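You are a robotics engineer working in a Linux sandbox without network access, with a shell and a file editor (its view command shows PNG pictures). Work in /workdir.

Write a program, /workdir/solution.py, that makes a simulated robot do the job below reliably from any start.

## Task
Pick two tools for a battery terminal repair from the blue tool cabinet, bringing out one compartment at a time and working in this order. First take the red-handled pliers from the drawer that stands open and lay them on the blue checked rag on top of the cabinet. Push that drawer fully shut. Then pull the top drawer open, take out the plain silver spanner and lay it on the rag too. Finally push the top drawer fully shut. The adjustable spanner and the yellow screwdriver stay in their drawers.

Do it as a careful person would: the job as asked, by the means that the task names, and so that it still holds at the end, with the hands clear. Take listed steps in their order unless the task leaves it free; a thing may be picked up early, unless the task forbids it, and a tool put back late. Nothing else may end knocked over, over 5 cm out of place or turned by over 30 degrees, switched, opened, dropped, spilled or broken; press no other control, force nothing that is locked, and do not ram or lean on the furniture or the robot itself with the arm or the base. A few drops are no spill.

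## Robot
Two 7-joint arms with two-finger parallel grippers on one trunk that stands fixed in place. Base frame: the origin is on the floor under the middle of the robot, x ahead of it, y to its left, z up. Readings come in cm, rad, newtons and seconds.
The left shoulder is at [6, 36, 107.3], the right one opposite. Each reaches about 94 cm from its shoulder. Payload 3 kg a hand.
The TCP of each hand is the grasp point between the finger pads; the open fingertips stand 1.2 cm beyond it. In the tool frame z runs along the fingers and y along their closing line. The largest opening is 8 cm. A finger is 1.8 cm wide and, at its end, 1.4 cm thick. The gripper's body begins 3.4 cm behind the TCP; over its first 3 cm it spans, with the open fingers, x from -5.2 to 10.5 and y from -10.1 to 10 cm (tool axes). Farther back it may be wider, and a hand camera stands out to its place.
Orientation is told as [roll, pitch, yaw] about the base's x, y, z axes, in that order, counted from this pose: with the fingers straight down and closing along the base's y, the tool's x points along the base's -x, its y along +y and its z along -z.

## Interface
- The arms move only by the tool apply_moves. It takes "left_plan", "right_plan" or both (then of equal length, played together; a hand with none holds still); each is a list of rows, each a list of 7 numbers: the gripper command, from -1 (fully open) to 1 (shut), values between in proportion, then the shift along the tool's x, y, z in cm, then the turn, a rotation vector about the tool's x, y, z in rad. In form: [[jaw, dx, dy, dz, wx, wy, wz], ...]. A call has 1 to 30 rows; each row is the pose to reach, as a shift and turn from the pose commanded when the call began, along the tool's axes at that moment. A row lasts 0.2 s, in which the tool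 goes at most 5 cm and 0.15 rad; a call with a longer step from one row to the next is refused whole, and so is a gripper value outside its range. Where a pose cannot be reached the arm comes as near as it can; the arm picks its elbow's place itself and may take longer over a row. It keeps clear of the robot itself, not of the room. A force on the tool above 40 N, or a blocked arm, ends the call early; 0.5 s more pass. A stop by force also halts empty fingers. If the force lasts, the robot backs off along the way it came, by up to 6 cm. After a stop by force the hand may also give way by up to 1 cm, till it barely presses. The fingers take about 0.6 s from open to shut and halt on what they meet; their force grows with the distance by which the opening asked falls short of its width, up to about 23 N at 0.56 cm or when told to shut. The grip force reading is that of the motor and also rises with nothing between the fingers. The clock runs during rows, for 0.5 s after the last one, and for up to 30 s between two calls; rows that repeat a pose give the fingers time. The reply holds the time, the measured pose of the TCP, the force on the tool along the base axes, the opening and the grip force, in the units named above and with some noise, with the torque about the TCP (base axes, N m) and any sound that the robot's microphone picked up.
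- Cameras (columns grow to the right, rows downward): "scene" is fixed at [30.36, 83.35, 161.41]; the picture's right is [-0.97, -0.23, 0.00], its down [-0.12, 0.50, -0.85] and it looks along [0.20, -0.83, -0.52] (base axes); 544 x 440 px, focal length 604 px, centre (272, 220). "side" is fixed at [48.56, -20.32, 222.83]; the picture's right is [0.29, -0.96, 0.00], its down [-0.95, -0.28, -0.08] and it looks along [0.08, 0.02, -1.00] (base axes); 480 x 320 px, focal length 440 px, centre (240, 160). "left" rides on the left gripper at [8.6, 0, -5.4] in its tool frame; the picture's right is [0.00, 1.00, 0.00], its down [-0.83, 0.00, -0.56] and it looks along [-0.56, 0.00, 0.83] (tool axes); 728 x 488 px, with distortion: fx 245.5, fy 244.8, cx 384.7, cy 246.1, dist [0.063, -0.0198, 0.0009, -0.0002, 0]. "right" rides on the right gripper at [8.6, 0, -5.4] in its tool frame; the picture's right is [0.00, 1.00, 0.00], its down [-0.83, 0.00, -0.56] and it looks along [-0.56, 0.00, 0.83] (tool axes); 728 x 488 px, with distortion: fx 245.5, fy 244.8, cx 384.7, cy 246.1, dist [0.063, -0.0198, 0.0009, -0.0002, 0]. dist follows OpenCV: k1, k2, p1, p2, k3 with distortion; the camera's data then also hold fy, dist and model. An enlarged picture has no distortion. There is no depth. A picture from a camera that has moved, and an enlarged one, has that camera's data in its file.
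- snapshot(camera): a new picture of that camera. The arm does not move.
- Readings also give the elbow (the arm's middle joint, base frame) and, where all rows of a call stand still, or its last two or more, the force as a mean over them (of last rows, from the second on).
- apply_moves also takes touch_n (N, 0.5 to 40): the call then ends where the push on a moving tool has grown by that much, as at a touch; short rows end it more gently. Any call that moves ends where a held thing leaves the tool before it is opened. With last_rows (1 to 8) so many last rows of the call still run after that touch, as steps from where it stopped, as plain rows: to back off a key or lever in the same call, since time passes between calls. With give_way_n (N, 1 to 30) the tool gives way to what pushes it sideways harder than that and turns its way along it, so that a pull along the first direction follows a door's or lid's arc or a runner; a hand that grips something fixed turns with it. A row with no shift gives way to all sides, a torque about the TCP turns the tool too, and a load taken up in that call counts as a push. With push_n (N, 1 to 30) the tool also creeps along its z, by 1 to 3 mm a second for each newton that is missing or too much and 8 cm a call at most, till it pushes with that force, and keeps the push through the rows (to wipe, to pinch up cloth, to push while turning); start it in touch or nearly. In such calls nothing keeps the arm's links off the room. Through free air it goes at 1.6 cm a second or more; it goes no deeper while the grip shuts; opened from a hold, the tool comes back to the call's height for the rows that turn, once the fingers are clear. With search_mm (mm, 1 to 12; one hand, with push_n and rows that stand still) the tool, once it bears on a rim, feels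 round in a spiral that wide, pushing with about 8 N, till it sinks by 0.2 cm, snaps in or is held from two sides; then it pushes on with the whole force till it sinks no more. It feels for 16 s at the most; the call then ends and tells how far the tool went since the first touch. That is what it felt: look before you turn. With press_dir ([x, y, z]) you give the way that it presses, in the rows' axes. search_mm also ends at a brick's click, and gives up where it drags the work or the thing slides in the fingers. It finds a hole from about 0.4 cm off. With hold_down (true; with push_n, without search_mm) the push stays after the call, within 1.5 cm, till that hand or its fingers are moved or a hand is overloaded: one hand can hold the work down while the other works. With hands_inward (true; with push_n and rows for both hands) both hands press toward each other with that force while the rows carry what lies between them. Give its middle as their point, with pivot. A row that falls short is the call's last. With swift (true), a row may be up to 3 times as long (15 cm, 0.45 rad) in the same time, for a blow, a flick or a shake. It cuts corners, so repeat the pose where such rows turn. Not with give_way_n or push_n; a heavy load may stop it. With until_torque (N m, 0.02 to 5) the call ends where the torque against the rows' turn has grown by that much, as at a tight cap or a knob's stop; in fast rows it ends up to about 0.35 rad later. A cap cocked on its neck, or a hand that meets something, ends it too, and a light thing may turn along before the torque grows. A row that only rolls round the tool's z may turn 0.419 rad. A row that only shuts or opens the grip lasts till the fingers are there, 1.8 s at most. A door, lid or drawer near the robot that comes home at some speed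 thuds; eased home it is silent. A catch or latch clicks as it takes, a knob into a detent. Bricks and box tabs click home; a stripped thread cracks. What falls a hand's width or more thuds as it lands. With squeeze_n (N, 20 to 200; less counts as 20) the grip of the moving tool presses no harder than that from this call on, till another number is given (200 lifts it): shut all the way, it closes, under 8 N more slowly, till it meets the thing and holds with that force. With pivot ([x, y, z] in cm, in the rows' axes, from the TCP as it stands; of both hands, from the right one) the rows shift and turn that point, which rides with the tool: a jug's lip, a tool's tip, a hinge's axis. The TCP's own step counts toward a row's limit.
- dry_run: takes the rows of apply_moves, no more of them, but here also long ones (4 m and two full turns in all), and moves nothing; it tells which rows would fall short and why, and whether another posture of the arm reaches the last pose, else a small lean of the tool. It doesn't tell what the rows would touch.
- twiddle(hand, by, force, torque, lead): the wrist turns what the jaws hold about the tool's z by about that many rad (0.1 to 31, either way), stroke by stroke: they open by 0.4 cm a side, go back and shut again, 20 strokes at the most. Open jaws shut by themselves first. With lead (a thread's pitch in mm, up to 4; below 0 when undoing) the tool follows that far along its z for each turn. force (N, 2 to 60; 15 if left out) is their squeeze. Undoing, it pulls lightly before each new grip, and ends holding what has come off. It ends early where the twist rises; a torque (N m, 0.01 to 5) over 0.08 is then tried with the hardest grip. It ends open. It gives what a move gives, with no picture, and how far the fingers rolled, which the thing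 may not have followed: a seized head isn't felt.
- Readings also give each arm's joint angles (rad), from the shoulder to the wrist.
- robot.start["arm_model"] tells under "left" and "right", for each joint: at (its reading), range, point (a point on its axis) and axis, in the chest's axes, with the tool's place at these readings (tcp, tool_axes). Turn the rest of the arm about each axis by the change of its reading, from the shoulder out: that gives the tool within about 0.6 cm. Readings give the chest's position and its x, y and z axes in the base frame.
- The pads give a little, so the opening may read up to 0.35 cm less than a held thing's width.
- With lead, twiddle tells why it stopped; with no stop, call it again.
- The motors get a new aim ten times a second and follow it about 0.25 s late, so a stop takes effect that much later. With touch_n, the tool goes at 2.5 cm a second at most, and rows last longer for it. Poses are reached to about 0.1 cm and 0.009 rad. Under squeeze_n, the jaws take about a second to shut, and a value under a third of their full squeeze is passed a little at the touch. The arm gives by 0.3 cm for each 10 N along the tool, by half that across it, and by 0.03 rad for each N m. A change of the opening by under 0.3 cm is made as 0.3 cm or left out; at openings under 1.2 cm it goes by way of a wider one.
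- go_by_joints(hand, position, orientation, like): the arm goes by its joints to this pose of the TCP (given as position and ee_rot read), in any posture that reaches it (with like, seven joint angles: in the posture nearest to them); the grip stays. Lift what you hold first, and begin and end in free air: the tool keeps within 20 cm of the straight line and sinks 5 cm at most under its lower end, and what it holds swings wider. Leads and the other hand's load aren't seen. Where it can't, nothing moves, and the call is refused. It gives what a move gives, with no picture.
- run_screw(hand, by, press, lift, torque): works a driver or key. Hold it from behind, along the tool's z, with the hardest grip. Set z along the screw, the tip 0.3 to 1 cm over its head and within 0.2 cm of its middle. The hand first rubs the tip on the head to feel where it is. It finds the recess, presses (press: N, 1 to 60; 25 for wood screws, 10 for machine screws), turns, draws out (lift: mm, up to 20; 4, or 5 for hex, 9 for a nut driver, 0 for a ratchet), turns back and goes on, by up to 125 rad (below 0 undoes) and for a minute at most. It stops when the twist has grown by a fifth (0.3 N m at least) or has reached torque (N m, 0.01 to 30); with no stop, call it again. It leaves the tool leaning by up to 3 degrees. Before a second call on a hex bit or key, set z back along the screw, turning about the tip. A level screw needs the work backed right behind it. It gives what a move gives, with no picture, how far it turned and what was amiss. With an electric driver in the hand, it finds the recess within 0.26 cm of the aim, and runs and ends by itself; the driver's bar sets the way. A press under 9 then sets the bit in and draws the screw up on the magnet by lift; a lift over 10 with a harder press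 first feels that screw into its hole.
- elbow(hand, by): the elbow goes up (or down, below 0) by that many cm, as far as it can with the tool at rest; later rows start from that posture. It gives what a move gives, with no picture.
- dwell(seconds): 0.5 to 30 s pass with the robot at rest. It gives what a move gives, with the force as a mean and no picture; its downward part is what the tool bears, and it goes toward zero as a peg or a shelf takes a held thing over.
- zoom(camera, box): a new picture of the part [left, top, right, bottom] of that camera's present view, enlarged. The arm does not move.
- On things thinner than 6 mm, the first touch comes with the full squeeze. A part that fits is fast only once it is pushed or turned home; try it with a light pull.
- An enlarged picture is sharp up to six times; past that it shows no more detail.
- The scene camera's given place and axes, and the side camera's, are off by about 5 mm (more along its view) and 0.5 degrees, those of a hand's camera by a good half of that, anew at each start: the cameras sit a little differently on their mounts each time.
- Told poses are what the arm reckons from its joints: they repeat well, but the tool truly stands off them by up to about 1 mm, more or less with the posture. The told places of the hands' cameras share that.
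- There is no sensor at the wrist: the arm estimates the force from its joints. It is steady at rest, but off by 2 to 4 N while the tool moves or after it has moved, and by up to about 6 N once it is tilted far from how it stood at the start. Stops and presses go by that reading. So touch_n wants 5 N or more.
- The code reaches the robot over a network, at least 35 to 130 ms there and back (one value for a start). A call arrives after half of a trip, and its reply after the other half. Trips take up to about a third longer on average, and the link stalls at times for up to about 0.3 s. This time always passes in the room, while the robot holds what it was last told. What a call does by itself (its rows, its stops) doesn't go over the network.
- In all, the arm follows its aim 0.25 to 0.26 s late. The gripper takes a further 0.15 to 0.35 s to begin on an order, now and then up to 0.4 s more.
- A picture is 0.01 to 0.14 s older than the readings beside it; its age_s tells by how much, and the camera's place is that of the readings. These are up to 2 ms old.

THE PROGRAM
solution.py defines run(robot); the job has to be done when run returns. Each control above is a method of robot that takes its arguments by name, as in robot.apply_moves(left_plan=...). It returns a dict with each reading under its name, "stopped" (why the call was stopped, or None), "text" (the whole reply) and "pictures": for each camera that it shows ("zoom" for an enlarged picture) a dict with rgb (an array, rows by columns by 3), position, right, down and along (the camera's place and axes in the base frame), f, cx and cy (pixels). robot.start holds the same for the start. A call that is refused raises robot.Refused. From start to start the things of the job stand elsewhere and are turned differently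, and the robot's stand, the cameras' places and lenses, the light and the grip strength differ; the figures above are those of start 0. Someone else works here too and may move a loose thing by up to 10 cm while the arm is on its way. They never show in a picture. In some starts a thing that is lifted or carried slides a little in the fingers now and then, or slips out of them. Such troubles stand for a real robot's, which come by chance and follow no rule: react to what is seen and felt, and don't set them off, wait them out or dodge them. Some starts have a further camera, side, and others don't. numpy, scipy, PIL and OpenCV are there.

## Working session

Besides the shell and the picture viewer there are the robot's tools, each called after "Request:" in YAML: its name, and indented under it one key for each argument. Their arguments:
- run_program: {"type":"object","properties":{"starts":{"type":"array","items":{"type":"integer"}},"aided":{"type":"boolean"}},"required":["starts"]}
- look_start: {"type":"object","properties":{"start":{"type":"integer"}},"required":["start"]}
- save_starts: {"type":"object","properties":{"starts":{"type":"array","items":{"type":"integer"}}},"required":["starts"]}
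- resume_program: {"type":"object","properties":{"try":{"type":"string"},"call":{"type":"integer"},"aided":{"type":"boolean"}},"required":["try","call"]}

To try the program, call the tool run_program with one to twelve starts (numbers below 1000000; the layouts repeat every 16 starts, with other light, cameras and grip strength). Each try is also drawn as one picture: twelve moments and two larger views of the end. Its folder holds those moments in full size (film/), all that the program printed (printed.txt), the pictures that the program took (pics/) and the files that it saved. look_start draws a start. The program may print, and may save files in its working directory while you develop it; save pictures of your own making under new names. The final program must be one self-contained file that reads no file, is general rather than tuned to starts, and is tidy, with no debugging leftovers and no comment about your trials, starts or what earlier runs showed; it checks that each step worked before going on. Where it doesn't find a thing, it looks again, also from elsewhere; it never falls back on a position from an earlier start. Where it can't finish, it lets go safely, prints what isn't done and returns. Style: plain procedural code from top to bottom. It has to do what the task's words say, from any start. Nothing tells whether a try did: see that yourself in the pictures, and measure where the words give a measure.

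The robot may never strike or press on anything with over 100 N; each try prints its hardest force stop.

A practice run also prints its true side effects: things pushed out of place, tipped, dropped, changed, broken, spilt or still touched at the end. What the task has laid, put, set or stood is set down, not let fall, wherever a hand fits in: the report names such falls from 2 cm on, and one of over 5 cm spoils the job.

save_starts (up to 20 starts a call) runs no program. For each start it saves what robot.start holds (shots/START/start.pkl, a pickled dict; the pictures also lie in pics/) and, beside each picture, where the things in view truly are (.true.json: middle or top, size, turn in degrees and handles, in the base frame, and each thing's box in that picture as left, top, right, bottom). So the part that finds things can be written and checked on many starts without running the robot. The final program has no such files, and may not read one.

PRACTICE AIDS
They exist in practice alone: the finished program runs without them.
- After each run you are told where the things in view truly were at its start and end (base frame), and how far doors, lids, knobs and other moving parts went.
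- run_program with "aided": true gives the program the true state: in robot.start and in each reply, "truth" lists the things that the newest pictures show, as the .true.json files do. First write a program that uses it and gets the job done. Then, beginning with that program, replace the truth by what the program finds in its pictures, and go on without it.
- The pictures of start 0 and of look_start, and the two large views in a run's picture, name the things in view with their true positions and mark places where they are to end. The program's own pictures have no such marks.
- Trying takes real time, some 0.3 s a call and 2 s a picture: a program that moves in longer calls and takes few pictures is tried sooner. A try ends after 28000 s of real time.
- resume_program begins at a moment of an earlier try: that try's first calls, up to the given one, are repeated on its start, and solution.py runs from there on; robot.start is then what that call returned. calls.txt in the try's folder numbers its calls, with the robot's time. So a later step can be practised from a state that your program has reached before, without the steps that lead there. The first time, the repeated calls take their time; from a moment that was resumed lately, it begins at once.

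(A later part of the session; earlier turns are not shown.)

```bash
cd /workdir && cat src/3_plan.py
```

```text
# ---------------------------------------------------------------- planning

def rehearse(job, options, width, openings):
    """Follows the options' ways with the arm's model from several postures. Gives the least cost, its
    option and its first posture. `openings` tells how far the drawers stand out at each station."""
    hand, seeds = job["hand"], 8
    low, high = joint_range(job, hand)
    ways = np.repeat([option["way"] for option in options], seeds, 0)
    q = job["dice"].uniform(*LIKELY_POSTURES, (len(ways), 7))
    q[::seeds] = joints(job, hand)
    first, miss = inverse(job, hand, ways[:, 0], q, 25)
    cost = np.repeat([option["cost"] for option in options], seeds) + 0.12 * abs(first - joints(job, hand)).sum(1)
    cost += sum(9 * (abs(first - posture).max(1) < 0.4) for posture in job["shunned"])
    q, slack = first.copy(), np.full(len(ways), 9.0)
    gap = clearance(job, hand, q, obstacles(job, openings[0]), width) - 1.5
    alive = np.flatnonzero((miss < 0.1) & (gap > 0))
    for k in range(1, ways.shape[1]):
        if len(alive) == 0:
            break
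        steps = steps_between(ways[:, k - 1], ways[:, k], 5, 0.25)
        for poses, opened in zip(steps, np.linspace(openings[k - 1], openings[k], len(steps) + 1)[1:]):
            new, miss = inverse(job, hand, poses[alive], q[alive], 6)
            swing = abs(new - q[alive])
            q[alive] = new
            cost[alive] += 0.12 * swing.sum(1) + np.maximum(swing.max(1) - 0.3, 0) * 4
            gap[alive] = np.minimum(gap[alive], clearance(job, hand, new, obstacles(job, opened), width))
            slack[alive] = np.minimum(slack[alive], np.minimum(new - low, high - new).min(1))
            alive = alive[(miss < 0.15) & (gap[alive] > LEAST_GAP) & (swing.max(1) < 0.7)]
            if len(alive) == 0:
                break
    if len(alive) == 0:
        return np.inf, None, None
    cost += 2 * np.maximum(1.2 - gap, 0) + 4 * np.maximum(0.25 - slack, 0)
    best = alive[cost[alive].argmin()]
    return cost[best], options[best // seeds], first[best]


def choose(job, options, width, openings=None):
    """The best option that the working arm can carry out, with its first posture; None if there is none."""
    if not options:
        return None
    ways, balls = np.array([option["way"] for option in options]), hand_balls(width)
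    openings = openings or [job["opened"]] * ways.shape[1]
    fair = within_reach(job, job["hand"], ways).all(1)
    for k, opened in enumerate(openings):
        centres = ways[fair, k, None, :, 3] + balls[:, :3] @ ways[fair, k, :, :3].transpose(0, 2, 1)
        fair[fair] = np.all(box_gap(centres, obstacles(job, opened)) > balls[:, 3] + LEAST_GAP, 1)
    options = sorted((options[k] for k in np.flatnonzero(fair)), key=lambda option: option["cost"])
    least, chosen = np.inf, None
    for first in range(0, len(options), 100):
        batch = options[first:first + 100]
        if batch[0]["cost"] + 2.5 > least:
            break
        cost, option, posture = rehearse(job, batch, width, openings)
        if cost < least:
            least, chosen = cost, dict(option, posture=posture, opening=width)
    return chosen


def joint_way(job, hand, goal):
    """Postures on the shortest bend of an arm's way to a goal that keeps clear; none if there is no such bend."""
    start, parts = joints(job, hand), np.linspace(0, 1, 25)[:, None]
    bends = job["dice"].normal(size=(300, 1, 7)) * np.linspace(0, 0.7, 300)[:, None, None]
    paths = np.clip(start + parts * (goal - start) + np.minimum(np.minimum(parts, 1 - parts) * 3, 1) * bends,
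                    *(np.array(job["model"][hand]["range"]).T + ((0.05,), (-0.05,))))
    gaps = clearance(job, hand, paths, obstacles(job, job["opened"]), job["now"][hand + "_width"])
    wanted = np.minimum(np.minimum(gaps[0, 0] + 12 * parts, gaps[0, -1] + 12 * (1 - parts)) - 0.3, 3).T
    short = np.maximum(wanted - gaps, 0).max(1)
    best = np.argmin(np.linalg.norm(np.diff(paths, axis=1), axis=2).sum(1) + 3 * short)
    if short[best] > 1.5:
        return []
    corners = paths[best, ::8] if best else np.array([start, goal])
    return [q for a, b in zip(corners, corners[1:]) for q in np.linspace(a, b, int(abs(b - a).max() / 0.8) + 2)[1:]]


def look_options(target, slant, side):
    """Poses from which the hand's camera looks at a point, best with this slant and from this side."""
    options = []
    for heading, lean, distance, spin in product(np.arange(-1.2, 1.21, 0.3), (-0.15, 0, 0.2, 0.4), (35, 42), (0, np.pi)):
        axes = attitude(heading, slant + lean - np.cos(spin) * VIEW_SLANT, spin)
        camera = target - distance * attitude(heading, slant + lean, 0)[:, 2]
        cost = 2 * abs(heading - side) + 4 * abs(lean) + 0.1 * (distance - 35)
        options.append(dict(cost=cost, way=[station(camera - axes @ CAMERA_AT, axes)]))
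    return options


def push_options(job, drawer, target):
    """Ways for the shut fingertips to move a drawer: in by its handle, or out from behind its front."""
    out = job["opened"][drawer]
    if target < out:
        way, face, tilts = 1, LIP_X, [(0.2, 0.7), (0.5, 0.8), (0.8, 0.8), (0.8, 1.2), (1.2, 1.2), (1.5, 1.5)]
    else:
        way, face, tilts = -1, FRONT_X + PANEL, [(0, 0), (-0.25, -0.25)]
    options = []
    for y, heading, (tilt0, tilt1), spin in product(range(-20, 21, 8), np.arange(-0.9, 0.91, 0.3), tilts, QUARTERS):
        start, end = (station((face - x, y, HANDLE_Z[drawer] - 1.3) - leading_tip(axes, (way, 0, 0)), axes)
                      for x, axes in ((out, attitude(heading, tilt0, spin)), (target, attitude(heading, tilt1, spin))))
        near, off = shifted(start, (-2.5 * way, 0, 0)), shifted(end, (-4 * way, 0, 0))
        options.append(dict(cost=0.02 * abs(y) + 0.5 * abs(heading) + 0.5 * (tilt1 - tilt0), way=[
            shifted(near, (0, 0, 9)), near, start, end, off, shifted(off, (-4 * way, 0, 8))]))
    return options


def pull_options(job, target):
    """Ways to pinch the top drawer's handle from above and below, and to pull it out this far."""
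    options = []
    for y, heading, spin in product(range(-20, 21, 5), np.arange(-0.45, 0.46, 0.15), QUARTERS[1::2]):
        axes = attitude(heading, np.pi / 2, spin)
        shut = np.array([FRONT_X - 0.5 - leading_tip(axes, (1, 0, 0))[0], y, HANDLE_Z[0] - 0.8])
        start, end = (station(shut - (x, 0, 0), axes) for x in (job["opened"][0], target))
        off = shifted(end, (-5, 0, 0))
        options.append(dict(cost=0.02 * abs(y) + 2 * abs(heading), way=[
            shifted(start, (-8, 0, 0)), start, end, off, shifted(off, (0, 0, 10))]))
    return options


def resting_places(job, name):
    """Places (x, y, yaw) for a tool, each with a cost: side by side on the rag and pointing away from
    the arm, or as a stopover on the bare top."""
    away = job["rag"][:2] - shoulder(job, job["hand"])[:2]
    yaw = min(job["rag"][2] + QUARTERS, key=lambda angle: abs(wrap(angle - np.arctan2(away[1], away[0]))))
    along, across = yawed(yaw)[:2, :2].T
    across = across * np.sign(across @ away)
    others = [outline(tool, place) for tool, (where, place) in job["lying"].items() if where == TOP]
    places = []
    for depth, lane in product((-4.5, -3.4, -2.3, 0), np.arange(-8, 8.1, 1.5)):
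        place = np.r_[job["rag"][:2] + depth * along + lane * across, yaw]
        margin = on_rag(job, outline(name, place)).min()
        cost = 0.12 * abs(lane - (4.5 if others else -5)) + 0.3 * max(2.5 - margin, 0) + 1.2 * max(0.8 - margin, 0)
        if margin > -1.5 and (others or abs(lane) > 1.5):
            places.append((cost, place))
    for y in range(-27, 28, 6):
        place = np.array([FRONT_X + 12.5, y, 0])
        if on_rag(job, outline(name, place)).max() < -1.5:
            places.append((STOPOVER + 0.02 * abs(y - shoulder(job, job["hand"])[1]), place))
    return sorted((entry for entry in places if all(
        np.linalg.norm(outline(name, entry[1])[:, None] - points, axis=-1).min() > 3 for points in others)),
        key=lambda entry: entry[0])


def grips_at(name, place):
    """The grips (u, width, doubt) at which the tool, spread as it is, fits between the open fingers."""
    return [grip for grip in TOOLS[name]["grips"] if grip[1] + 2 * place[3] * abs(grip[0] - JOINT_U) < FULL_WIDTH - 1.2]


def grasp_at(place, floor, hold):
    """The pose of a hold on a tool that lies at a place, with the fingertips just off the surface."""
    axes = attitude(place[2] + hold["facing"], hold["tilt"], hold["spin"])
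    spot = place[:2] + yawed(place[2])[:2, :2] @ (hold["u"], hold["v"])
    return station(np.r_[spot, floor + 0.1 - leading_tip(axes, (0, 0, -1))[2]], axes)


def way_down(where, grasp):
    """The stations of the hand's way down to a tool, round the edge over its drawer, by their names."""
    balls = hand_balls(FULL_WIDTH)
    near = shifted(grasp, (0, 0, 2.3))
    ready = shifted(near, -6 * grasp[:, 2])
    ready[0, 3] = min(ready[0, 3], EDGE_X[where] - 2 - np.max(balls[:, :3] @ grasp[0, :3] + balls[:, 3]))
    return dict(entry=shifted(ready, (0, 0, max(RAG_Z - 3.5 - surface(where), 1))), ready=ready, near=near, grasp=grasp)


def carry_way(name, where, hold, goal, place):
    """The stations of a pick, a carry round the edge over the drawer and a set-down."""
    grasp, laid = grasp_at(place, surface(where), hold), grasp_at(goal - (0, 0, hold["facing"]), RAG_Z, hold)
    way, over = way_down(where, grasp), shifted(laid, (0, 0, CARRY_HEIGHT))
    balls = hand_balls(FULL_WIDTH)
    lead = max(np.max(balls[:, :3] @ grasp[0, :3] + balls[:, 3]) + grasp[0, 3], outline(name, place)[:, 0].max())
    back, rise = min(EDGE_X[where] - 2 - lead, 0), over[2, 3] - grasp[2, 3]
    high = shifted(grasp, (back, 0, rise))
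    return dict(way, lifted=way["near"], clear=shifted(grasp, (back, 0, min(rise, 5))), high=high,
                turned=station(high[:, 3], laid[:, :3]), over=over, laid=laid, off=over,
                gone=shifted(over, -6 * laid[:, 2]))


def carry_options(job, name, where, place):
    """Ways to bring a tool to the rag, or to a stopover, with the hand leaning the same at both ends."""
    goals, options = resting_places(job, name), []
    room_behind = np.inf if where == TOP else outline(name, place)[:, 0].min() - drawer_front(job, where)
    for (u, width, doubt), facing, (tilt, spin) in product(grips_at(name, place), (0, np.pi), LEANS):
        hold = dict(u=u, v=0, width=width, doubt=doubt, facing=facing, tilt=tilt, spin=spin)
        reached = [(cost, goal) for cost, goal in goals if within_reach(
            job, job["hand"], grasp_at(goal - (0, 0, facing), RAG_Z + CARRY_HEIGHT + 1, hold))]
        tried = [entry for entry in reached if entry[0] < STOPOVER][:8:2]
        for cost, goal in tried + [entry for entry in reached if entry[0] >= STOPOVER][:2]:
            plan = partial(carry_way, name, where, hold, goal)
            way = plan(place)
            if way["grasp"][0, 3] - way["clear"][0, 3] < max(room_behind - 0.5, 0.1):
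                options.append(dict(cost=cost + doubt + 1.5 * tilt, hold=hold, plan=plan, way=list(way.values())))
    return options


def slide_way(where, hold, shift, place):
    way = way_down(where, grasp_at(place, surface(where) + hold["above"], hold))
    moved = shifted(way["grasp"], (*shift, 0))
    return dict(way, moved=moved, off=shifted(moved, (0, 0, 3.5)))


def cramping(job, name, where, start, shift):
    """The room that a hand lacks round a tool once that is shifted along its drawer's floor; inf if the
    tool would run into something on its way."""
    boxes = obstacles(job, job["opened"])
    path = outline(name, start) + np.linspace((0, 0), shift, 4)[:, None]
    gaps = box_gap(np.insert(path, 2, surface(where) + 1.5, -1), boxes).min(1)
    x, y = start[:2] + shift
    room = [x - drawer_front(job, where), EDGE_X[where] - x, DRAWER_HALF - abs(y)]
    room += [8.5 - inside(np.array([x, y]), place, TOOLS[beside]["half"])
             for beside, (spot, place) in job["lying"].items() if spot == where]
    return np.maximum(14 - np.array(room), 0).sum() if gaps.min() > min(gaps[0], 0.6) - 0.1 else np.inf


def slide_options(job, name, where, place):
    """Ways to slide a tool that lies too near a wall into the open: pinched wherever the fingers get at
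    it, also off their middle, raked sideways by the open fingers, or dragged under one fingertip."""
    normal, moves = yawed(place[2])[:2, 1], []
    now = cramping(job, name, where, place, np.zeros(2))

    def best_shifts(offset):
        ends = [(cramping(job, name, where, place, offset * normal + shift) + 0.05 * np.hypot(*shift), shift)
                for shift in product((-10, -6, -3, 0, 3, 6), (-10, -6, -3, 0, 3, 6, 10))]
        return [(lack, shift) for lack, shift in sorted(ends)[:6:2] if lack < now - 1]

    for (u, width, doubt), side in product(grips_at(name, place), (0, -1, 1)):
        v = side * max((FULL_WIDTH - width) / 2 - place[3] * abs(u - JOINT_U) - 0.8, 0)
        moves += [(dict(u=u, v=v, width=width, above=0), 0, LEANS, shift, lack + 0.2 * doubt + 0.5 * abs(v))
                  for lack, shift in best_shifts(v)]
    for (u, v), side, stroke in product(TOOLS[name]["rakes"], (-1, 1), (3, 6, 9)):
        lack = cramping(job, name, where, place, -side * stroke * normal)
        spot = dict(u=u, v=side * v * (1 + 2 * place[3]), width=0, above=0)
        if lack < now - 1:
            moves.append((spot, np.pi / 2, LEANS + DEEP_LEANS, -side * (stroke + 1) * normal, lack + 1 + 0.4 * abs(u)))
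    for (lack, shift), (u, v, height), finger, skew in product(
            best_shifts(0)[:1], TOOLS[name]["backs"], (-4.7, 4.7), np.arange(-0.9, 0.91, 0.225)):
        v += np.sign(v) * place[3] * abs(u - JOINT_U)
        spot = dict(u=u + finger * np.cos(skew), v=v + finger * np.sin(skew), width=0, above=height)
        moves.append((spot, np.pi / 2 + skew, DEEP_LEANS, shift, lack + 5 + 0.2 * abs(u)))
    options = []
    for spot, across, leans, shift, cost in moves:
        for facing, (tilt, spin) in product((across, across + np.pi), leans):
            hold = dict(spot, facing=facing, tilt=tilt, spin=spin)
            plan = partial(slide_way, where, hold, shift)
            options.append(dict(cost=cost + 1.5 * tilt, hold=hold, plan=plan, way=list(plan(place).values())))
    return options


def choose_hold(job, options, width, failed):
    """The best of the carries or slides in which the open fingertips come down clear of the walls and of
    other tools. A hold costs more for each time that it has failed."""
    corners = np.array(list(product((-0.9, 0.9), (-width / 2 - 1.4, width / 2 + 1.4), (1.2,), (1,))))
    grasps = np.reshape([option["way"][3] for option in options], (-1, 3, 4))
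    room = box_gap(corners @ grasps.transpose(0, 2, 1) + (0, 0, 0.5), obstacles(job, job["opened"])).min(1)
    return choose(job, [dict(option, cost=option["cost"] + 0.8 * failed.count(option["hold"]))
                        for option, gap in zip(options, room) if gap > 0.4], width)
```

```bash
cd /workdir && cat src/4_move.py src/5_job.py
```

```text
# ---------------------------------------------------------------- moving

def jaw_for(width):
    return float(np.clip(1 - 2 * width / FULL_WIDTH, -1, 1))


def play(job, start, poses, **settings):
    """Takes the working hand through poses that are reckoned from `start`. Tells whether it went unstopped."""
    for first in range(0, len(poses), 30):
        rows = [[job["jaw"], *((pose[:, 3] - start[:, 3]) @ start[:, :3]).tolist(),
                 *Rotation.from_matrix(start[:, :3].T @ pose[:, :3]).as_rotvec().tolist()]
                for pose in poses[first:first + 30]]
        job["now"] = job["robot"].apply_moves(**{job["hand"] + "_plan": rows}, **settings)
        if job["now"]["stopped"]:
            return False
        start = poses[first:first + 30][-1]
    return True


def glide(job, stations, pace=2.0, **settings):
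    """Goes straight from station to station, `pace` cm a row. Tells whether the hand came to the last one."""
    poses = [hand_pose(job, job["hand"])]
    for target in stations:
        poses += steps_between(poses[-1], target, pace, 0.1)
    return play(job, poses[0], poses[1:] + poses[-1:], **settings) and distance_to(job, stations[-1]) < 1.5


def nudge(job, shift, pace, **settings):
    """Shifts the hand from where it was last told to be, so that a load on it does not add up."""
    start = hand_pose(job, job["hand"])
    return play(job, start, steps_between(start, shifted(start, shift), pace, 0.1), **settings)


def set_jaws(job, width, **settings):
    job["jaw"] = jaw_for(width)
    start = hand_pose(job, job["hand"])
    return play(job, start, [start] * 6, **settings)


def distance_to(job, target):
    return np.linalg.norm(hand_pose(job, job["hand"])[:, 3] - target[:, 3])


def holds(job):
    """Whether the fingers, told to shut, are kept apart by something."""
    return job["jaw"] == 1 and job["now"][job["hand"] + "_width"] > 0.5


def take_posture(job, hand, q):
    """Moves an arm by its joints. Tells whether the robot took the move and went unstopped."""
    tcp, axes, _, _ = forward(job, hand, q[None])
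    try:
        job["now"] = job["robot"].go_by_joints(
            hand=hand, position=to_base(job, tcp[0]).tolist(), like=q.tolist(),
            orientation=Rotation.from_matrix(job["axes"] @ axes[0] @ DOWN).as_euler("xyz").tolist())
    except job["robot"].Refused:
        return False
    return not job["now"]["stopped"]


def travel(job, hand, goal):
    """Takes an arm through free air to a posture. Tells whether it got there; if not, the posture is shunned."""
    if abs(goal - joints(job, hand)).max() < 0.02:
        return True
    way = joint_way(job, hand, goal)
    arrived = bool(way) and all(take_posture(job, hand, q) for q in way)
    if not arrived:
        job["shunned"].append(goal)
    return arrived


def begin(job, choice):
    """Brings the working arm to the first posture of a choice and sets its jaws. Tells whether it got there."""
    if choice is None or not travel(job, job["hand"], choice["posture"]):
        return False
    set_jaws(job, choice["opening"])
    return True


def withdraw(job):
    """Takes the hand from wherever it was stopped, round the top handle, up into free air."""
    here = hand_pose(job, job["hand"])
    back = shifted(here, -4 * here[:, 2])
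    if back[2, 3] < RIM_Z + 1 and here[0, 3] < 12:
        back = shifted(back, (min(LIP_X - 13 - back[0, 3], 0), 0, 1))
    glide(job, [shifted(here, -4 * here[:, 2]), back, shifted(back, (0, 0, max(RIM_Z + 7 - back[2, 3], 0)))], touch_n=15)


def park(job, hand):
    """Folds an arm upright, turned well away from the cabinet and from the walls."""
    postures = np.array([(swing, -0.6, 0, 2.2, 0, 1.55, 0) for swing in np.arange(-0.9, 0.91, 0.15)])
    tcp = forward(job, hand, postures)[0]
    room = clearance(job, hand, postures, room_boxes((WIDE_OPEN, WIDE_OPEN)), FULL_WIDTH)
    apart = np.linalg.norm(tcp[:, :2] - (-10, 0), axis=1)
    merit = np.minimum(room, 5) + 0.1 * np.minimum(apart, 56) - 0.1 * abs(postures[:, 0])
    if not any(travel(job, hand, posture) for posture in postures[np.argsort(-merit)[:3]]):
        raise RuntimeError(f"the {hand} arm cannot be taken out of the way")


# ---------------------------------------------------------------- the steps of the job

def find_cabinet(job):
    """Fits the cabinet's frame, to new pictures from higher up if the first ones do not serve. Gives their views."""
    pictures = job["now"]["pictures"]
    for _ in range(3):
        if fit_cabinet(job, pictures):
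            return [make_view(job, camera, picture) for camera, picture in pictures.items()]
        for hand in HANDS:
            job["hand"] = hand
            nudge(job, (0, 0, 4), 2.0)
        pictures = {camera: job["robot"].snapshot(camera=camera)["pictures"][camera] for camera in pictures}
    raise RuntimeError("the cabinet was not found")


def note_drawer(job, views, drawer):
    """Notes how far a drawer stands out. Tells whether its handle was seen."""
    out = measure_drawer(job, views, drawer)
    if out is not None:
        job["opened"][drawer] = out if out > 1.5 else 0.0
    return out is not None


def look(job, target, slant, again):
    """A view of a point from the hand's camera, from another side each time that it is asked again."""
    side = (0, 0.9, -0.9)[again % 3]
    options = look_options(np.add(target, (0, 8 * side, 0)), slant, side)
    for _ in range(3):
        if begin(job, choose(job, options, FULL_WIDTH)):
            return take_view(job, job["hand"])
    raise RuntimeError("the hand's camera cannot be brought over the cabinet")


def look_over(job, where, again):
    """A view onto the top or into an open drawer."""
    if where == TOP:
        return look(job, (22, 0, RAG_Z), 0.45, again)
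    return look(job, (FRONT_X - 0.46 * job["opened"][where], 0, FLOOR_Z[where]), 0.2, again)


def look_at_drawer(job, drawer):
    """How far a drawer stands out now. Its handle is looked for first where it should be."""
    for again, out in enumerate((job["opened"][drawer], WIDE_OPEN / 2, 0, WIDE_OPEN)):
        if note_drawer(job, [look(job, (FRONT_X - 0.8 * out, 0, FLOOR_Z[0]), 0.6 - out / 75, again)], drawer):
            return job["opened"][drawer]
    raise RuntimeError(f"the {DRAWER_NAME[drawer]}'s handle was not found")


def search(job, name, places):
    """Looks for a tool in these places in turn, from several sides, till one sighting leaves no doubt.
    Gives where it was best seen, and its place there."""
    best, found = FAIR_FIT, None
    for again, where in product(range(3), places):
        view = look_over(job, where, again)
        if where == TOP:
            find_rag(job, [view])
        for beside in [STAYS_IN[where]] if where != TOP else [tool for tool in job["laid"] if tool != name]:
            place, fit = find_tool(job, view, beside, where)
            if fit > FAIR_FIT:
                job["lying"][beside] = (where, place)
        place, fit = find_tool(job, view, name, where)
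        if fit > best:
            best, found = fit, (where, place)
        if best > SURE_FIT:
            break
    if found is None:
        raise RuntimeError(f"the {name} could not be found")
    return found


def push_drawer(job, drawer, target):
    """Moves a drawer with the shut fingertips. Tells whether it came to the target, by their place;
    None if the arm has no way to do it."""
    now, then = list(job["opened"]), list(job["opened"])
    then[drawer] = target
    choice = choose(job, push_options(job, drawer, target), 0, [now] * 3 + [then] * 3)
    if choice is None:
        return None
    if not begin(job, choice):
        return False
    job["lying"].pop(STAYS_IN[drawer], None)
    near, start, end, _, gone = choice["way"][1:]
    way = np.sign(now[drawer] - target)
    almost = steps_between(start, end, 0.5, 1)[-5:][0]
    arrived = glide(job, [near], touch_n=10) and glide(job, [start], 0.5) and glide(job, [almost], 1.0)
    if arrived and target > 0:
        arrived = glide(job, [end], 0.3, touch_n=25)
    elif arrived:
        clicked = False
        for force in (12, 20, 28):
            glide(job, [shifted(end, (1.5, 0, 0))], 0.15, touch_n=force)
            arrived = hand_pose(job, job["hand"])[0, 3] > end[0, 3] - SHUT_WITHIN
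            clicked = clicked or "click" in job["now"]["text"]
            if arrived and clicked:
                break
    short = end[0, 3] - hand_pose(job, job["hand"])[0, 3]
    job["opened"][drawer] = target if arrived else max(target + short, 0)
    here = hand_pose(job, job["hand"])
    glide(job, [shifted(here, (-4 * way, 0, 0)), shifted(here, gone[:, 3] - end[:, 3])])
    return arrived


def shut_drawer(job, drawer):
    for _ in range(4):
        if push_drawer(job, drawer, 0.0) and look_at_drawer(job, drawer) == 0:
            return
    raise RuntimeError(f"the {DRAWER_NAME[drawer]} does not shut")


def pull_top_drawer(job):
    """Pinches the handle, with the lower finger behind its lip, and draws the drawer out as far as the arm can."""
    now = list(job["opened"])
    for target in WIDE_OPEN - np.array([0, 3, 7, 12, 18]):
        choice = choose(job, pull_options(job, target), 7, [now] * 2 + [[target, now[1]]] * 3)
        if choice is not None:
            break
    if not begin(job, choice):
        return
    start = choice["way"][1]
    glide(job, [shifted(start, (-4, 0, 0))])
    if not glide(job, [start], 0.3, touch_n=8):
        nudge(job, (-0.3, 0, 0), 0.3)
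    set_jaws(job, 0, give_way_n=4)
    if holds(job):
        if nudge(job, (-2.5, 0, 0), 0.25, give_way_n=8):
            nudge(job, (2.5 + now[0] - target, 0, 0), 1.0, give_way_n=8)
        job["opened"][0] += start[0, 3] - hand_pose(job, job["hand"])[0, 3]
    set_jaws(job, 7, give_way_n=4)
    here = hand_pose(job, job["hand"])
    glide(job, [shifted(here, (-5, 0, 0)), shifted(here, (-5, 0, 10))], 1.0)


def open_top_drawer(job):
    """Opens the top drawer by its handle; if that leaves it short, the fingertips draw it on from inside."""
    for _ in range(5):
        if job["opened"][0] < WIDE_OPEN / 2 - 1:
            pull_top_drawer(job)
        else:
            push_drawer(job, 0, WIDE_OPEN)
        if look_at_drawer(job, 0) > WIDE_OPEN - 2:
            return
    if job["opened"][0] < 25:
        raise RuntimeError("the top drawer does not open")


def reach_down(job, name, where, place, choice):
    """Brings the open fingers down beside a tool, and looks twice on the way whether it still lies there.
    Gives the stations of the way; None if the tool has moved or the fingers have landed on something."""
    if not begin(job, choice):
        return None
    for key, pace, leeway in (("ready", 2.0, (2.2, 2.2)), ("near", 0.5, (4, 1.8))):
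        if not glide(job, [choice["plan"](place)[key]], pace, touch_n=10):
            return None
        now, fit = find_tool(job, take_view(job, job["hand"]), name, where, place)
        if name == "spanner" and abs(wrap(now[2] - place[2])) > np.pi / 2:
            now[2] += np.pi
        if np.any(abs((outline(name, now) - outline(name, place)) @ yawed(place[2])[:2, :2]) > leeway):
            job["sighted"] = (where, now) if fit > SURE_FIT else None
            return None
        place = now if key == "ready" else place
    way = choice["plan"](place)
    if glide(job, [shifted(way["grasp"], (0, 0, 0.3))], 0.15, touch_n=6):
        glide(job, [shifted(way["grasp"], (0, 0, -1.0))], 0.07, touch_n=6)
    if hand_pose(job, job["hand"])[2, 3] > way["grasp"][2, 3] + 0.45:
        return None
    nudge(job, (0, 0, 0.2 if where == TOP else 0.04), 0.3)
    return way


def slide(job, way, hold):
    """Slides the tool at the fingers along its drawer's floor: pinched, pressed on or just raked."""
    if hold["width"]:
        set_jaws(job, 0)
    nudge(job, (0, 0, -0.2 if hold["above"] else 0.15), 0.1)
    nudge(job, way["moved"][:, 3] - way["grasp"][:, 3], 0.5, touch_n=20 if hold["above"] else 12)
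    set_jaws(job, FULL_WIDTH)
    nudge(job, (0, 0, 3.5), 1.0)


def set_down(job, level):
    """Lowers what is held till it rests, near this height of the TCP, and lets go of it."""
    for force in (6, 10, 14):
        here = hand_pose(job, job["hand"])
        glide(job, [shifted(here, (0, 0, level - 1.0 - here[2, 3]))], 0.2, touch_n=force)
        if hand_pose(job, job["hand"])[2, 3] < level + 0.7:
            break
    nudge(job, (0, 0, 0.1), 0.3)
    set_jaws(job, job["now"][job["hand"] + "_width"] + 1.6)


def carry(job, way, hold):
    """Grips the tool at the fingers, carries it to its place and sets it down; if the way is barred,
    puts it back. Tells whether it got there."""
    set_jaws(job, 0)
    if abs(job["now"][job["hand"] + "_width"] - hold["width"]) > 1.0:
        set_jaws(job, min(hold["width"] + 3, FULL_WIDTH))
        return False
    route = [way[key] for key in ("lifted", "clear", "high", "turned", "over")]
    for k, target in enumerate(route):
        if not glide(job, [target], 2.0 if k else 0.6) or not holds(job):
            set_jaws(job, 0)
            if holds(job):
                glide(job, route[:max(k, 1)][::-1], 1.0)
                set_down(job, way["grasp"][2, 3])
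            return False
    set_down(job, way["laid"][2, 3])
    return glide(job, [way["off"], way["gone"]], 1.0)


def lay_on_rag(job, name, places):
    """Brings a tool from where it is found onto the rag, till it is seen to lie there. A tool that
    cannot be taken near its balance point is first given room: the drawer is widened, or the tool slid."""
    failed = []
    for _ in range(20):
        where, place = job.pop("sighted", None) or search(job, name, places)
        job["lying"].pop(name, None)
        if where == TOP and on_rag(job, outline(name, place)).min() > -2:
            job["lying"][name] = (TOP, place)
            return
        choice = choose_hold(job, carry_options(job, name, where, place), TOOLS[name]["opening"], failed)
        if where != TOP and (choice is None or choice["hold"]["doubt"] > 1):
            if job["opened"][where] < WIDE_OPEN - 2 and push_drawer(job, where, WIDE_OPEN) is not None:
                continue
            choice = choose_hold(job, slide_options(job, name, where, place), FULL_WIDTH, failed) or choice
        if choice is None:
            continue
        way = reach_down(job, name, where, place, choice)
        if way is not None and "moved" in way:
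            slide(job, way, choice["hold"])
        elif way is not None and carry(job, way, choice["hold"]):
            places = sorted(places, key=lambda spot: spot != TOP)
            continue
        else:
            failed.append(choice["hold"])
        withdraw(job)
    raise RuntimeError(f"the {name} could not be laid on the rag")


def let_go(job):
    """Sets down whatever is still held, opens the fingers and takes the hand clear."""
    here = hand_pose(job, job["hand"])
    if holds(job) and here[2, 2] < -0.5:
        glide(job, [shifted(here, (0, 0, FLOOR_Z[1] - here[2, 3]))], 0.4, touch_n=8)
    set_jaws(job, min(job["now"][job["hand"] + "_width"] + 4, 7))
    withdraw(job)


def run(robot):
    start = robot.start
    job = dict(robot=robot, now=start, model=start["arm_model"], chest=np.array(start["chest position"]),
               dice=np.random.default_rng(0), hand=HANDS[0], jaw=-1.0, shunned=[],
               opened=[0.0, WIDE_OPEN], rag=None, lying={}, laid=[])
    to_do = ["lay the pliers on the rag", "shut their drawer", "open the top drawer",
             "lay the spanner on the rag", "shut the top drawer", "check the tools on the rag"]
    try:
        views = find_cabinet(job)
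        job["hand"] = min(HANDS, key=lambda hand: np.linalg.norm(shoulder(job, hand)[:2] - (BACK_X / 2, 0)))
        park(job, other(job["hand"]))
        if not note_drawer(job, views, 1):
            look_at_drawer(job, 1)
        if not find_rag(job, views) and not any(find_rag(job, [look_over(job, TOP, again)]) for again in range(3)):
            raise RuntimeError("the rag was not found")

        lay_on_rag(job, "pliers", [1, TOP])
        job["laid"].append("pliers")
        to_do.pop(0)
        shut_drawer(job, 1)
        to_do.pop(0)
        open_top_drawer(job)
        to_do.pop(0)
        lay_on_rag(job, "spanner", [0, TOP])
        job["laid"].append("spanner")
        to_do.pop(0)
        shut_drawer(job, 0)
        to_do.pop(0)
        for name in job["laid"]:
            lay_on_rag(job, name, [TOP])
        print("Done: the pliers and the spanner lie on the rag and both drawers are shut.")
    except (RuntimeError, robot.Refused) as trouble:
        print(f"Stopped, since {trouble}. Not done: {'; '.join(to_do)}.")
        try:
            let_go(job)
        except robot.Refused as refusal:
            print(f"The hand could not be taken clear: {refusal}")
```

```bash
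cd /workdir && cat src/2_see.py; cat tstand.py
```

```text
# ---------------------------------------------------------------- seeing

def project(view, points):
    """Pixels (column, row) of points, and whether each one lies in the picture."""
    x, y, depth = np.moveaxis((points - view["at"]) @ view["axes"], -1, 0)
    x, y = x / np.maximum(depth, 0.1), y / np.maximum(depth, 0.1)
    k1, k2, p1, p2, k3 = view.get("dist", np.zeros(5))
    r = x * x + y * y
    stretch = 1 + r * (k1 + r * (k2 + r * k3))
    column = view["cx"] + view["f"] * (x * stretch + 2 * p1 * x * y + p2 * (r + 2 * x * x))
    row = view["cy"] + view.get("fy", view["f"]) * (y * stretch + p1 * (r + 2 * y * y) + 2 * p2 * x * y)
    rows, columns = view["rgb"].shape[:2]
    shown = (depth > 1) & (r < 3) & (column > 2) & (column < columns - 2) & (row > 2) & (row < rows - 2)
    return np.stack([column, row], -1) - 0.5, shown


def sample(image, pixels):
    pixels = np.clip(pixels, -1e4, 1e4).astype(np.float32)
    return cv2.remap(image, pixels[..., 0], pixels[..., 1], cv2.INTER_LINEAR)


def make_view(job, camera, picture):
    """A picture with its camera's corrected place in the cabinet's frame, and the arms as they stood."""
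    axes = job["axes"].T @ np.array([picture["right"], picture["down"], picture["along"]], float).T
    at = to_cabinet(job, picture["position"])
    error = job["mount"].get(camera, np.zeros(6))
    balls = np.concatenate([standing_balls(job, hand) for hand in HANDS])
    balls = balls[np.linalg.norm(balls[:, :3] - at, axis=1) > balls[:, 3] + 2.8]
    return dict(picture, camera=camera, rgb=np.asarray(picture["rgb"], np.float32), balls=balls,
                at=at + axes @ error[:3], axes=axes @ Rotation.from_rotvec(error[3:]).as_matrix())


def take_view(job, camera):
    return make_view(job, camera, job["robot"].snapshot(camera=camera)["pictures"][camera])


def in_sight(view, points, boxes):
    """Whether each point is in the picture and hidden neither by a box nor by an arm."""
    rays = (points - view["at"]).astype(np.float32)
    length = np.linalg.norm(rays, axis=-1)
    rays = rays / length[..., None] + 1e-9
    clear = project(view, points)[1]
    for box in boxes:
        a, b = (box[0::2] - view["at"]) / rays, (box[1::2] - view["at"]) / rays
        enter, leave = np.minimum(a, b).max(-1), np.maximum(a, b).min(-1)
        clear &= (enter > leave) | (leave < 0) | (enter > length - 0.3)
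    for ball in view["balls"]:
        along = rays @ (ball[:3] - view["at"])
        beside = np.sum((ball[:3] - view["at"]) ** 2) - along ** 2
        clear &= (along < 0) | (along > length) | (beside > (ball[3] + 0.6) ** 2)
    return clear


def top_view(view, bounds, z, scale, boxes):
    """The picture laid out on a level plane, rows along x and columns along y, and what of it is seen."""
    x, y = np.meshgrid(np.arange(*bounds[:2], 1 / scale), np.arange(*bounds[2:], 1 / scale), indexing="ij")
    points = np.stack([x, y, np.full(x.shape, z)], -1)
    return sample(view["rgb"], project(view, points)[0]), in_sight(view, points, boxes), points


def ramp(value, low, high):
    return np.clip((value - low) / (high - low), 0, 1)


def blueness(rgb):
    return (rgb[..., 2] - rgb[..., 0]) / (rgb[..., 2] + rgb[..., 0] + 30)


def match(layers, kernels_at, shapes, scale, bounds, favour=0):
    """The place (x, y, angle, ...) at which the kernels of a shape best fit the layers, and the fit there."""
    best = (-np.inf, None)
    for shape in map(np.atleast_1d, shapes):
        fit = sum(cv2.filter2D(layer.astype(np.float32), -1, kernel.astype(np.float32), borderType=cv2.BORDER_CONSTANT)
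                  for layer, kernel in zip(layers, kernels_at(*shape))) + favour
        row, column = np.unravel_index(fit.argmax(), fit.shape)
        if fit[row, column] > best[0]:
            best = (float(fit[row, column]), np.r_[bounds[0] + row / scale, bounds[2] + column / scale, shape])
    return best[1], best[0]


def kernel_grid(reach, scale, angle):
    """The coordinates, along and across a turned shape, of a square kernel's cells."""
    steps = np.arange(-round(reach * scale), round(reach * scale) + 1) / scale
    x, y = np.meshgrid(steps, steps, indexing="ij")
    return x * np.cos(angle) + y * np.sin(angle), y * np.cos(angle) - x * np.sin(angle)


def contrast_kernel(distance, band):
    """Weights that give a shape's inside less a band round it, from the signed distance to its outline."""
    within, around = ramp(distance, 0.1, -0.1), ramp(distance, 0.1, 0.3) * (distance < band)
    return 1.1 * within / within.sum() - 0.9 * around / around.sum()


def rough_cabinet(job, pictures):
    """The cabinet's (x, y, yaw) in the base frame from its dark top, its blue rim and the top handle."""
    bounds, middle = (-10, 160, -130, 130), (FRONT_X + BACK_X) / 2
    layers = [0, 0, 0]
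    for camera, picture in pictures.items():
        view = make_view(job, camera, picture)
        rgb, seen, _ = top_view(view, bounds, RIM_Z, 1, [])
        blue, bright = ramp(blueness(rgb), 0.1, 0.25), ramp(rgb.mean(-1), 80, 120)
        layers[0] += seen * (np.maximum(1 - bright, blue) - 0.7)
        layers[1] += seen * blue * (1 - bright)
        rgb, seen, _ = top_view(view, bounds, HANDLE_Z[0], 1, [])
        layers[2] += seen * ramp(rgb.mean(-1), 60, 110)

    def kernels_at(angle):
        u, v = kernel_grid(42, 1, angle)
        edge = np.maximum(abs(u) - (BACK_X - middle), abs(v) - HALF_WIDTH)
        mat, rim, within = edge < -2, ramp(abs(edge + 0.3), 1.5, 0.5), abs(edge + 3) < 1
        handle = np.maximum(abs(u + middle - 1) - 2, abs(v) - HANDLE_HALF) < 0
        return mat / mat.sum(), 2 * (rim / rim.sum() - within / within.sum()), 0.3 * handle / handle.sum()

    (x, y, yaw), _ = match(layers, kernels_at, np.radians(np.arange(-100, 101, 2)), 1, bounds)
    return np.array([x - middle * np.cos(yaw), y - middle * np.sin(yaw), yaw])


def rim_edges(at):
    """Points on the borders of the blue rim and of the top handle, as a camera at this place sees them,
    each with a step toward its blue side."""
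    sides = [((-1, 0), -FRONT_X), ((1, 0), BACK_X), ((0, -1), HALF_WIDTH), ((0, 1), HALF_WIDTH)]
    points, steps = [], []
    for (nx, ny), far in sides:
        out = np.array([nx, ny, 0.0])
        line = np.outer(np.linspace(-28, 28, 24), (0, 1, 0)) if nx else np.outer(np.linspace(7, 44, 16), (1, 0, 0))
        borders = [(far - RIM, MAT_Z if at @ out < far - RIM else RIM_Z, 1)]
        if at @ out < far:
            borders.append((far, RIM_Z, -1))
        elif nx < 0:
            borders.append((far, HANDLE_Z[0], -1))
        for offset, z, side in borders:
            points.append(line + offset * out + (0, 0, z))
            steps.append(np.tile(side * out, (len(line), 1)))
    return np.concatenate(points), np.concatenate(steps)


def measure_edges(view, search):
    """Rim points, the pixels at which their edges are found and the edges' normals in the picture."""
    points, steps = rim_edges(view["at"])
    pixels = project(view, points)[0]
    run = project(view, points + 0.1 * np.cross(steps, (0, 0, 1)))[0] - pixels
    normals = run[:, ::-1] * (1, -1) / (np.linalg.norm(run, axis=1, keepdims=True) + 1e-9)
    normals *= np.sign(np.sum(normals * (project(view, points + 0.1 * steps)[0] - pixels), 1))[:, None]
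    offsets = np.arange(-search, search + 0.01, 0.2)
    lines = pixels[:, None] + normals[:, None] * offsets[:, None]
    rgb = cv2.GaussianBlur(view["rgb"], (0, 0), 0.7)
    blue = rgb[..., 2] - rgb[..., 0]
    rise = sample(blue, lines + 0.8 * normals[:, None]) - sample(blue, lines - 0.8 * normals[:, None])
    best = rise.argmax(1)
    good = (rise.max(1) > 7) & (best > 0) & (best < len(offsets) - 1) & in_sight(view, points, [])
    return points[good], lines[np.arange(len(best)), best][good], normals[good]


def set_frame(job, place):
    job["origin"], job["axes"] = np.array([place[0], place[1], 0]), yawed(place[2])


def fit_cabinet(job, pictures):
    """Fits the cabinet's frame and each camera's small error to the pictures. Tells whether it held."""
    set_frame(job, np.zeros(3))
    job["mount"] = {}
    guess = np.r_[rough_cabinet(job, pictures), np.zeros(6 * len(pictures))]
    doubt = np.concatenate([np.repeat((0.3, 0.005) if camera in HANDS else (0.5, 0.009), 3) for camera in pictures])
    unit = np.r_[1, 1, 0.02, doubt]

    def adopt(values):
        set_frame(job, values[:3])
        job["mount"] = dict(zip(pictures, values[3:].reshape(-1, 6)))

    def misses(values):
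        """Pixels by which the edges are missed if the cabinet and the cameras are shifted to these values."""
        result = []
        for view, edge, old, new in zip(views, edges, guess[3:].reshape(-1, 6), values[3:].reshape(-1, 6)):
            moved = dict(view, at=view["at"] + view["axes"] @ (new - old)[:3],
                         axes=view["axes"] @ Rotation.from_rotvec((new - old)[3:]).as_matrix())
            points = to_cabinet(job, edge[0] @ yawed(values[2]).T + (values[0], values[1], 0))
            result.append(np.sum((project(moved, points)[0] - edge[1]) * edge[2], 1))
        return np.concatenate(result)

    for search in (12, 7, 4, 3):
        adopt(guess)
        views = [make_view(job, camera, picture) for camera, picture in pictures.items()]
        edges = [measure_edges(view, search) for view in views]
        if sum(len(edge[0]) for edge in edges) < 80:
            return False
        found = least_squares(lambda v: np.r_[np.arcsinh(2 * misses(v)) / 2, v[3:] / doubt], guess, x_scale=unit).x
        fitting = np.concatenate([edge[0] for edge in edges])[abs(misses(found)) < 1]
        guess = found
    adopt(guess)
    return len(fitting) > 80 and np.sum(abs(fitting[:, 1]) > 31) > 12 and np.sum(fitting[:, 0] < 5) > 20


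def measure_drawer(job, views, drawer):
    """How far a drawer stands out, from the line where its bright handle meets the blue; None if unseen."""
    out = np.arange(-2.5, 42, 0.1)
    x, y = np.meshgrid(FRONT_X - out, np.linspace(-26, 26, 27), indexing="ij")
    line = np.stack([x, y, np.full(x.shape, HANDLE_Z[drawer])], -1)
    above = room_boxes((job["opened"][0], 0))
    above = above[above[:, 4] > HANDLE_Z[drawer] - 0.1]
    votes, count = 0, 0
    for view in views:
        handle, behind = (sample(view["rgb"], project(view, line + (step, 0, 0))[0]) for step in (-0.6, 0.6))
        seen = in_sight(view, np.minimum(line + (0.4, 0, 0), (FRONT_X, 99, 99)), above)
        step = ramp(blueness(behind) - blueness(handle), 0, 0.3) * ramp(handle[..., 0] - behind[..., 0], 0, 40)
        votes, count = votes + np.sum(step * seen, 1), count + np.sum(seen, 1)
    fit = votes / np.maximum(count, 12)
    beyond = out - out[np.argmax(fit > max(0.22, 0.45 * fit.max()))]
    if fit.max() < 0.25 or count[abs(beyond - 2) < 1].min() < 5:
        return None
    near = abs(beyond - 0.6) < 1.5
    weight = np.maximum(fit - 0.5 * fit[near].max(), 0) * near
    return max(0.0, float(out @ weight / weight.sum()))


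def find_rag(job, views):
    """Updates the rag's (x, y, yaw) from the views. Tells whether enough of it was seen."""
    bounds, layer, count = (FRONT_X + RIM + 0.4, BACK_X - RIM - 0.4, -31.8, 31.8), 0, 0
    for view in views:
        rgb, seen, _ = top_view(view, bounds, RAG_Z, 2, [])
        cloth = ramp(cv2.blur(rgb[..., 2], (3, 3)), 70, 100) * ramp(cv2.blur(blueness(rgb), (5, 5)), 0.03, 0.1)
        layer, count = layer + seen * (cloth - 0.5), count + seen

    def kernels_at(angle):
        u, v = kernel_grid(21, 2, angle)
        edge = np.maximum(abs(u), abs(v)) - RAG_HALF
        return [(ramp(edge, 0.3, -0.3) * 2 - 1) * (edge < 3) * 2 / np.sum(edge < 3)]

    place, fit = match([layer / np.maximum(count, 1)], kernels_at, np.radians(np.arange(-45, 45, 3)), 2, bounds)
    if fit > 0.55:
        job["rag"] = place
    return fit > 0.55


def on_rag(job, points):
    return inside(points, job["rag"], RAG_HALF)


def colour_layers(rgb, seen, cloth):
    """How red, yellow and steel-like a surface looks, from -0.5 to 0.5, and 0 where it is not seen.
    `cloth` tells by how much each cell lies inside the rag, where steel is what is bright but not blue."""
    r, g, b = np.moveaxis(rgb, -1, 0)
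    red = ramp((r - np.maximum(g, b)) / (r + 15), 0.15, 0.35)
    yellow = ramp((np.minimum(r, g) - b) / (r + 15), 0.15, 0.3)
    grey, bare = rgb.mean(-1), seen & (cloth < -1)
    total, share = (cv2.GaussianBlur(np.float32(layer), (0, 0), 16) for layer in (grey * bare, bare))
    ground = cv2.medianBlur(np.where(bare, grey, (total + 50e-5) / (share + 1e-5)).astype(np.uint8), 33)
    steel = ramp((grey + 6) / (ground + 6.0), 1.15, 1.6)
    if bare.any() and np.any(seen & (cloth > 0)):
        weave = cv2.medianBlur(blueness(rgb), 3)
        weave -= np.median(weave[bare])
        plain = ramp(weave / max(0.05, np.median(weave[seen & (cloth > 0)])), 0.6, 0.3)
        steel = np.where(cloth > -4, cv2.morphologyEx(steel * plain, cv2.MORPH_OPEN, np.ones((3, 3))), steel)
    steel = steel * (1 - np.maximum(red, yellow))
    return {colour: seen * (layer - 0.5) for colour, layer in dict(red=red, yellow=yellow, steel=steel).items()}


def find_tool(job, view, name, where, expected=None):
    """A tool's place (x, y, yaw, spread) in a drawer or on the top, and how well it fits there, from 0 to 1.
    A place far from the expected one has to fit clearly better."""
    tool, scale = TOOLS[name], 4
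    if where == TOP:
        bounds = (FRONT_X + RIM + 0.3, BACK_X - RIM - 0.3, -32, 32)
    else:
        front = drawer_front(job, where)
        bounds = (front + 0.3, min(front + 39, 16), -DRAWER_HALF + 0.3, DRAWER_HALF - 0.3)
    walls = room_boxes(job["opened"]) + (-0.6, 0.6, -0.6, 0.6, 0, 0)
    rgb, seen, points = top_view(view, bounds, surface(where) + 0.6 * tool["height"], scale, walls)
    for beside, (spot, place) in job["lying"].items():
        if beside != name and spot == where:
            seen &= inside(points, place, TOOLS[beside]["half"]) < 0
    colours = colour_layers(rgb, seen, on_rag(job, points) if where == TOP else np.full(seen.shape, -9))
    layers = [colours[colour] for colour in tool["paint"]]
    shares = (1.0,) if len(layers) == 1 else (0.75, 0.25)

    def kernels_at(angle, spread):
        u, v = kernel_grid(tool["half"][0] + 2, scale, angle)
        v = abs(v) - spread * abs(u - JOINT_U)
        kernels = []
        for share, strokes in zip(shares, tool["paint"].values()):
            distance = np.inf
            for u0, v0, u1, v1, radius in strokes:
                t = np.clip(((u - u0) * (u1 - u0) + (v - v0) * (v1 - v0)) / ((u1 - u0) ** 2 + (v1 - v0) ** 2), 0, 1)
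                distance = np.minimum(distance, np.hypot(u - u0 - t * (u1 - u0), v - v0 - t * (v1 - v0)) - radius)
            kernels.append(share * contrast_kernel(distance, 1.3))
        return kernels

    favour = 0 if expected is None else -0.15 * (np.linalg.norm(points[..., :2] - expected[:2], axis=-1) > 2.5)
    angles = np.radians(np.arange(0, 360, 4))
    for _ in range(2):
        place, fit = match(layers, kernels_at, product(angles, tool["spreads"]), scale, bounds, favour)
        angles = place[2] + np.radians(np.arange(-3, 4))
    return place, fit
from tgame import *
def parkq(job,hand):
    postures = np.array([(swing, -0.6, 0, 2.2, 0, 1.55, 0) for swing in np.arange(-0.9, 0.91, 0.15)])
    tcp = forward(job, hand, postures)[0]
    room = clearance(job, hand, postures, room_boxes((WIDE_OPEN, WIDE_OPEN)), FULL_WIDTH)
    apart = np.linalg.norm(tcp[:, :2] - (-10, 0), axis=1)
    merit = np.minimum(room, 5) + 0.1 * np.minimum(apart, 56) - 0.1 * abs(postures[:, 0])
    return postures[merit.argmax()]
def mks(c):
    job,_=mk(0); set_frame(job,c)
    job['hand']=min(HANDS, key=lambda hand: np.linalg.norm(shoulder(job, hand)[:2] - (BACK_X / 2, 0)))
    for h in HANDS: job['now'][h+'_joint angles']=parkq(job,h)
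    return job
ok=lambda c:'-' if c is None else 'ok'
stands=eval(sys.argv[1])
for x,y,a in stands:
    c=np.array([x,y,np.radians(a)]); job=mks(c); job['opened']=[0,0]; r=[job['hand'], shoulder(job,job['hand'])[:2]]
    for target in WIDE_OPEN - np.array([0, 3, 7, 12, 18]):
        ch=choose(job,pull_options(job,target),7,[[0,0]]*2+[[target,0]]*3)
        if ch is not None: break
    r+=['pull',ok(ch),round(target)]
    job['opened']=[target,0]; r+=['widen',ok(choose(job,push_options(job,0,WIDE_OPEN+.01),0,[[target,0]]*3+[[WIDE_OPEN,0]]*3))]
    job['opened']=[0,30]; r+=[ok(choose(job,push_options(job,1,WIDE_OPEN),0,[[0,30]]*3+[[0,WIDE_OPEN]]*3))]
    job['opened']=[WIDE_OPEN,0]; r+=['shut',ok(choose(job,push_options(job,0,0),0,[[WIDE_OPEN,0]]*3+[[0,0]]*3))]
    job['opened']=[0,WIDE_OPEN]; r+=[ok(choose(job,push_options(job,1,0),0,[[0,WIDE_OPEN]]*3+[[0,0]]*3))]
    r+=['look']
    for t,s in (((3.2,0,83.75),.6),((-26.5,0,83.75),.1),((22,0,RAG_Z),.45),((-14,0,72.95),.2)): r+=[ok(choose(job,look_options(np.array(t),s,0),8))]
    print((x,y,a),*r,flush=True)
    for pl in ((-7,11,2.76,0),(-1,8,-1.27,0),(-18,7,1.03,0)):
        job=mks(c); job['lying']={'adjustable spanner':(1,np.array([-8.2,-14,4.76]))}; g=game(job,'pliers',1,pl); print('     P',g[0],g[1][-1],len(g[1]),end='')
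    print()
    for pl in ((-9.6,-22.2,-2.91,0),(-14.8,-20.6,-1.1,0),(-22,-6,.75,0)):
        job=mks(c); job['opened']=[WIDE_OPEN,0]; job['lying']={'screwdriver':(0,np.array([-26,14,-1.66])),'pliers':(TOP,np.array([24,-9.4 ,.05]))}; g=game(job,'spanner',0,pl); print('     S',g[0],g[1][-1],len(g[1]),end='')
    print(flush=True)
```

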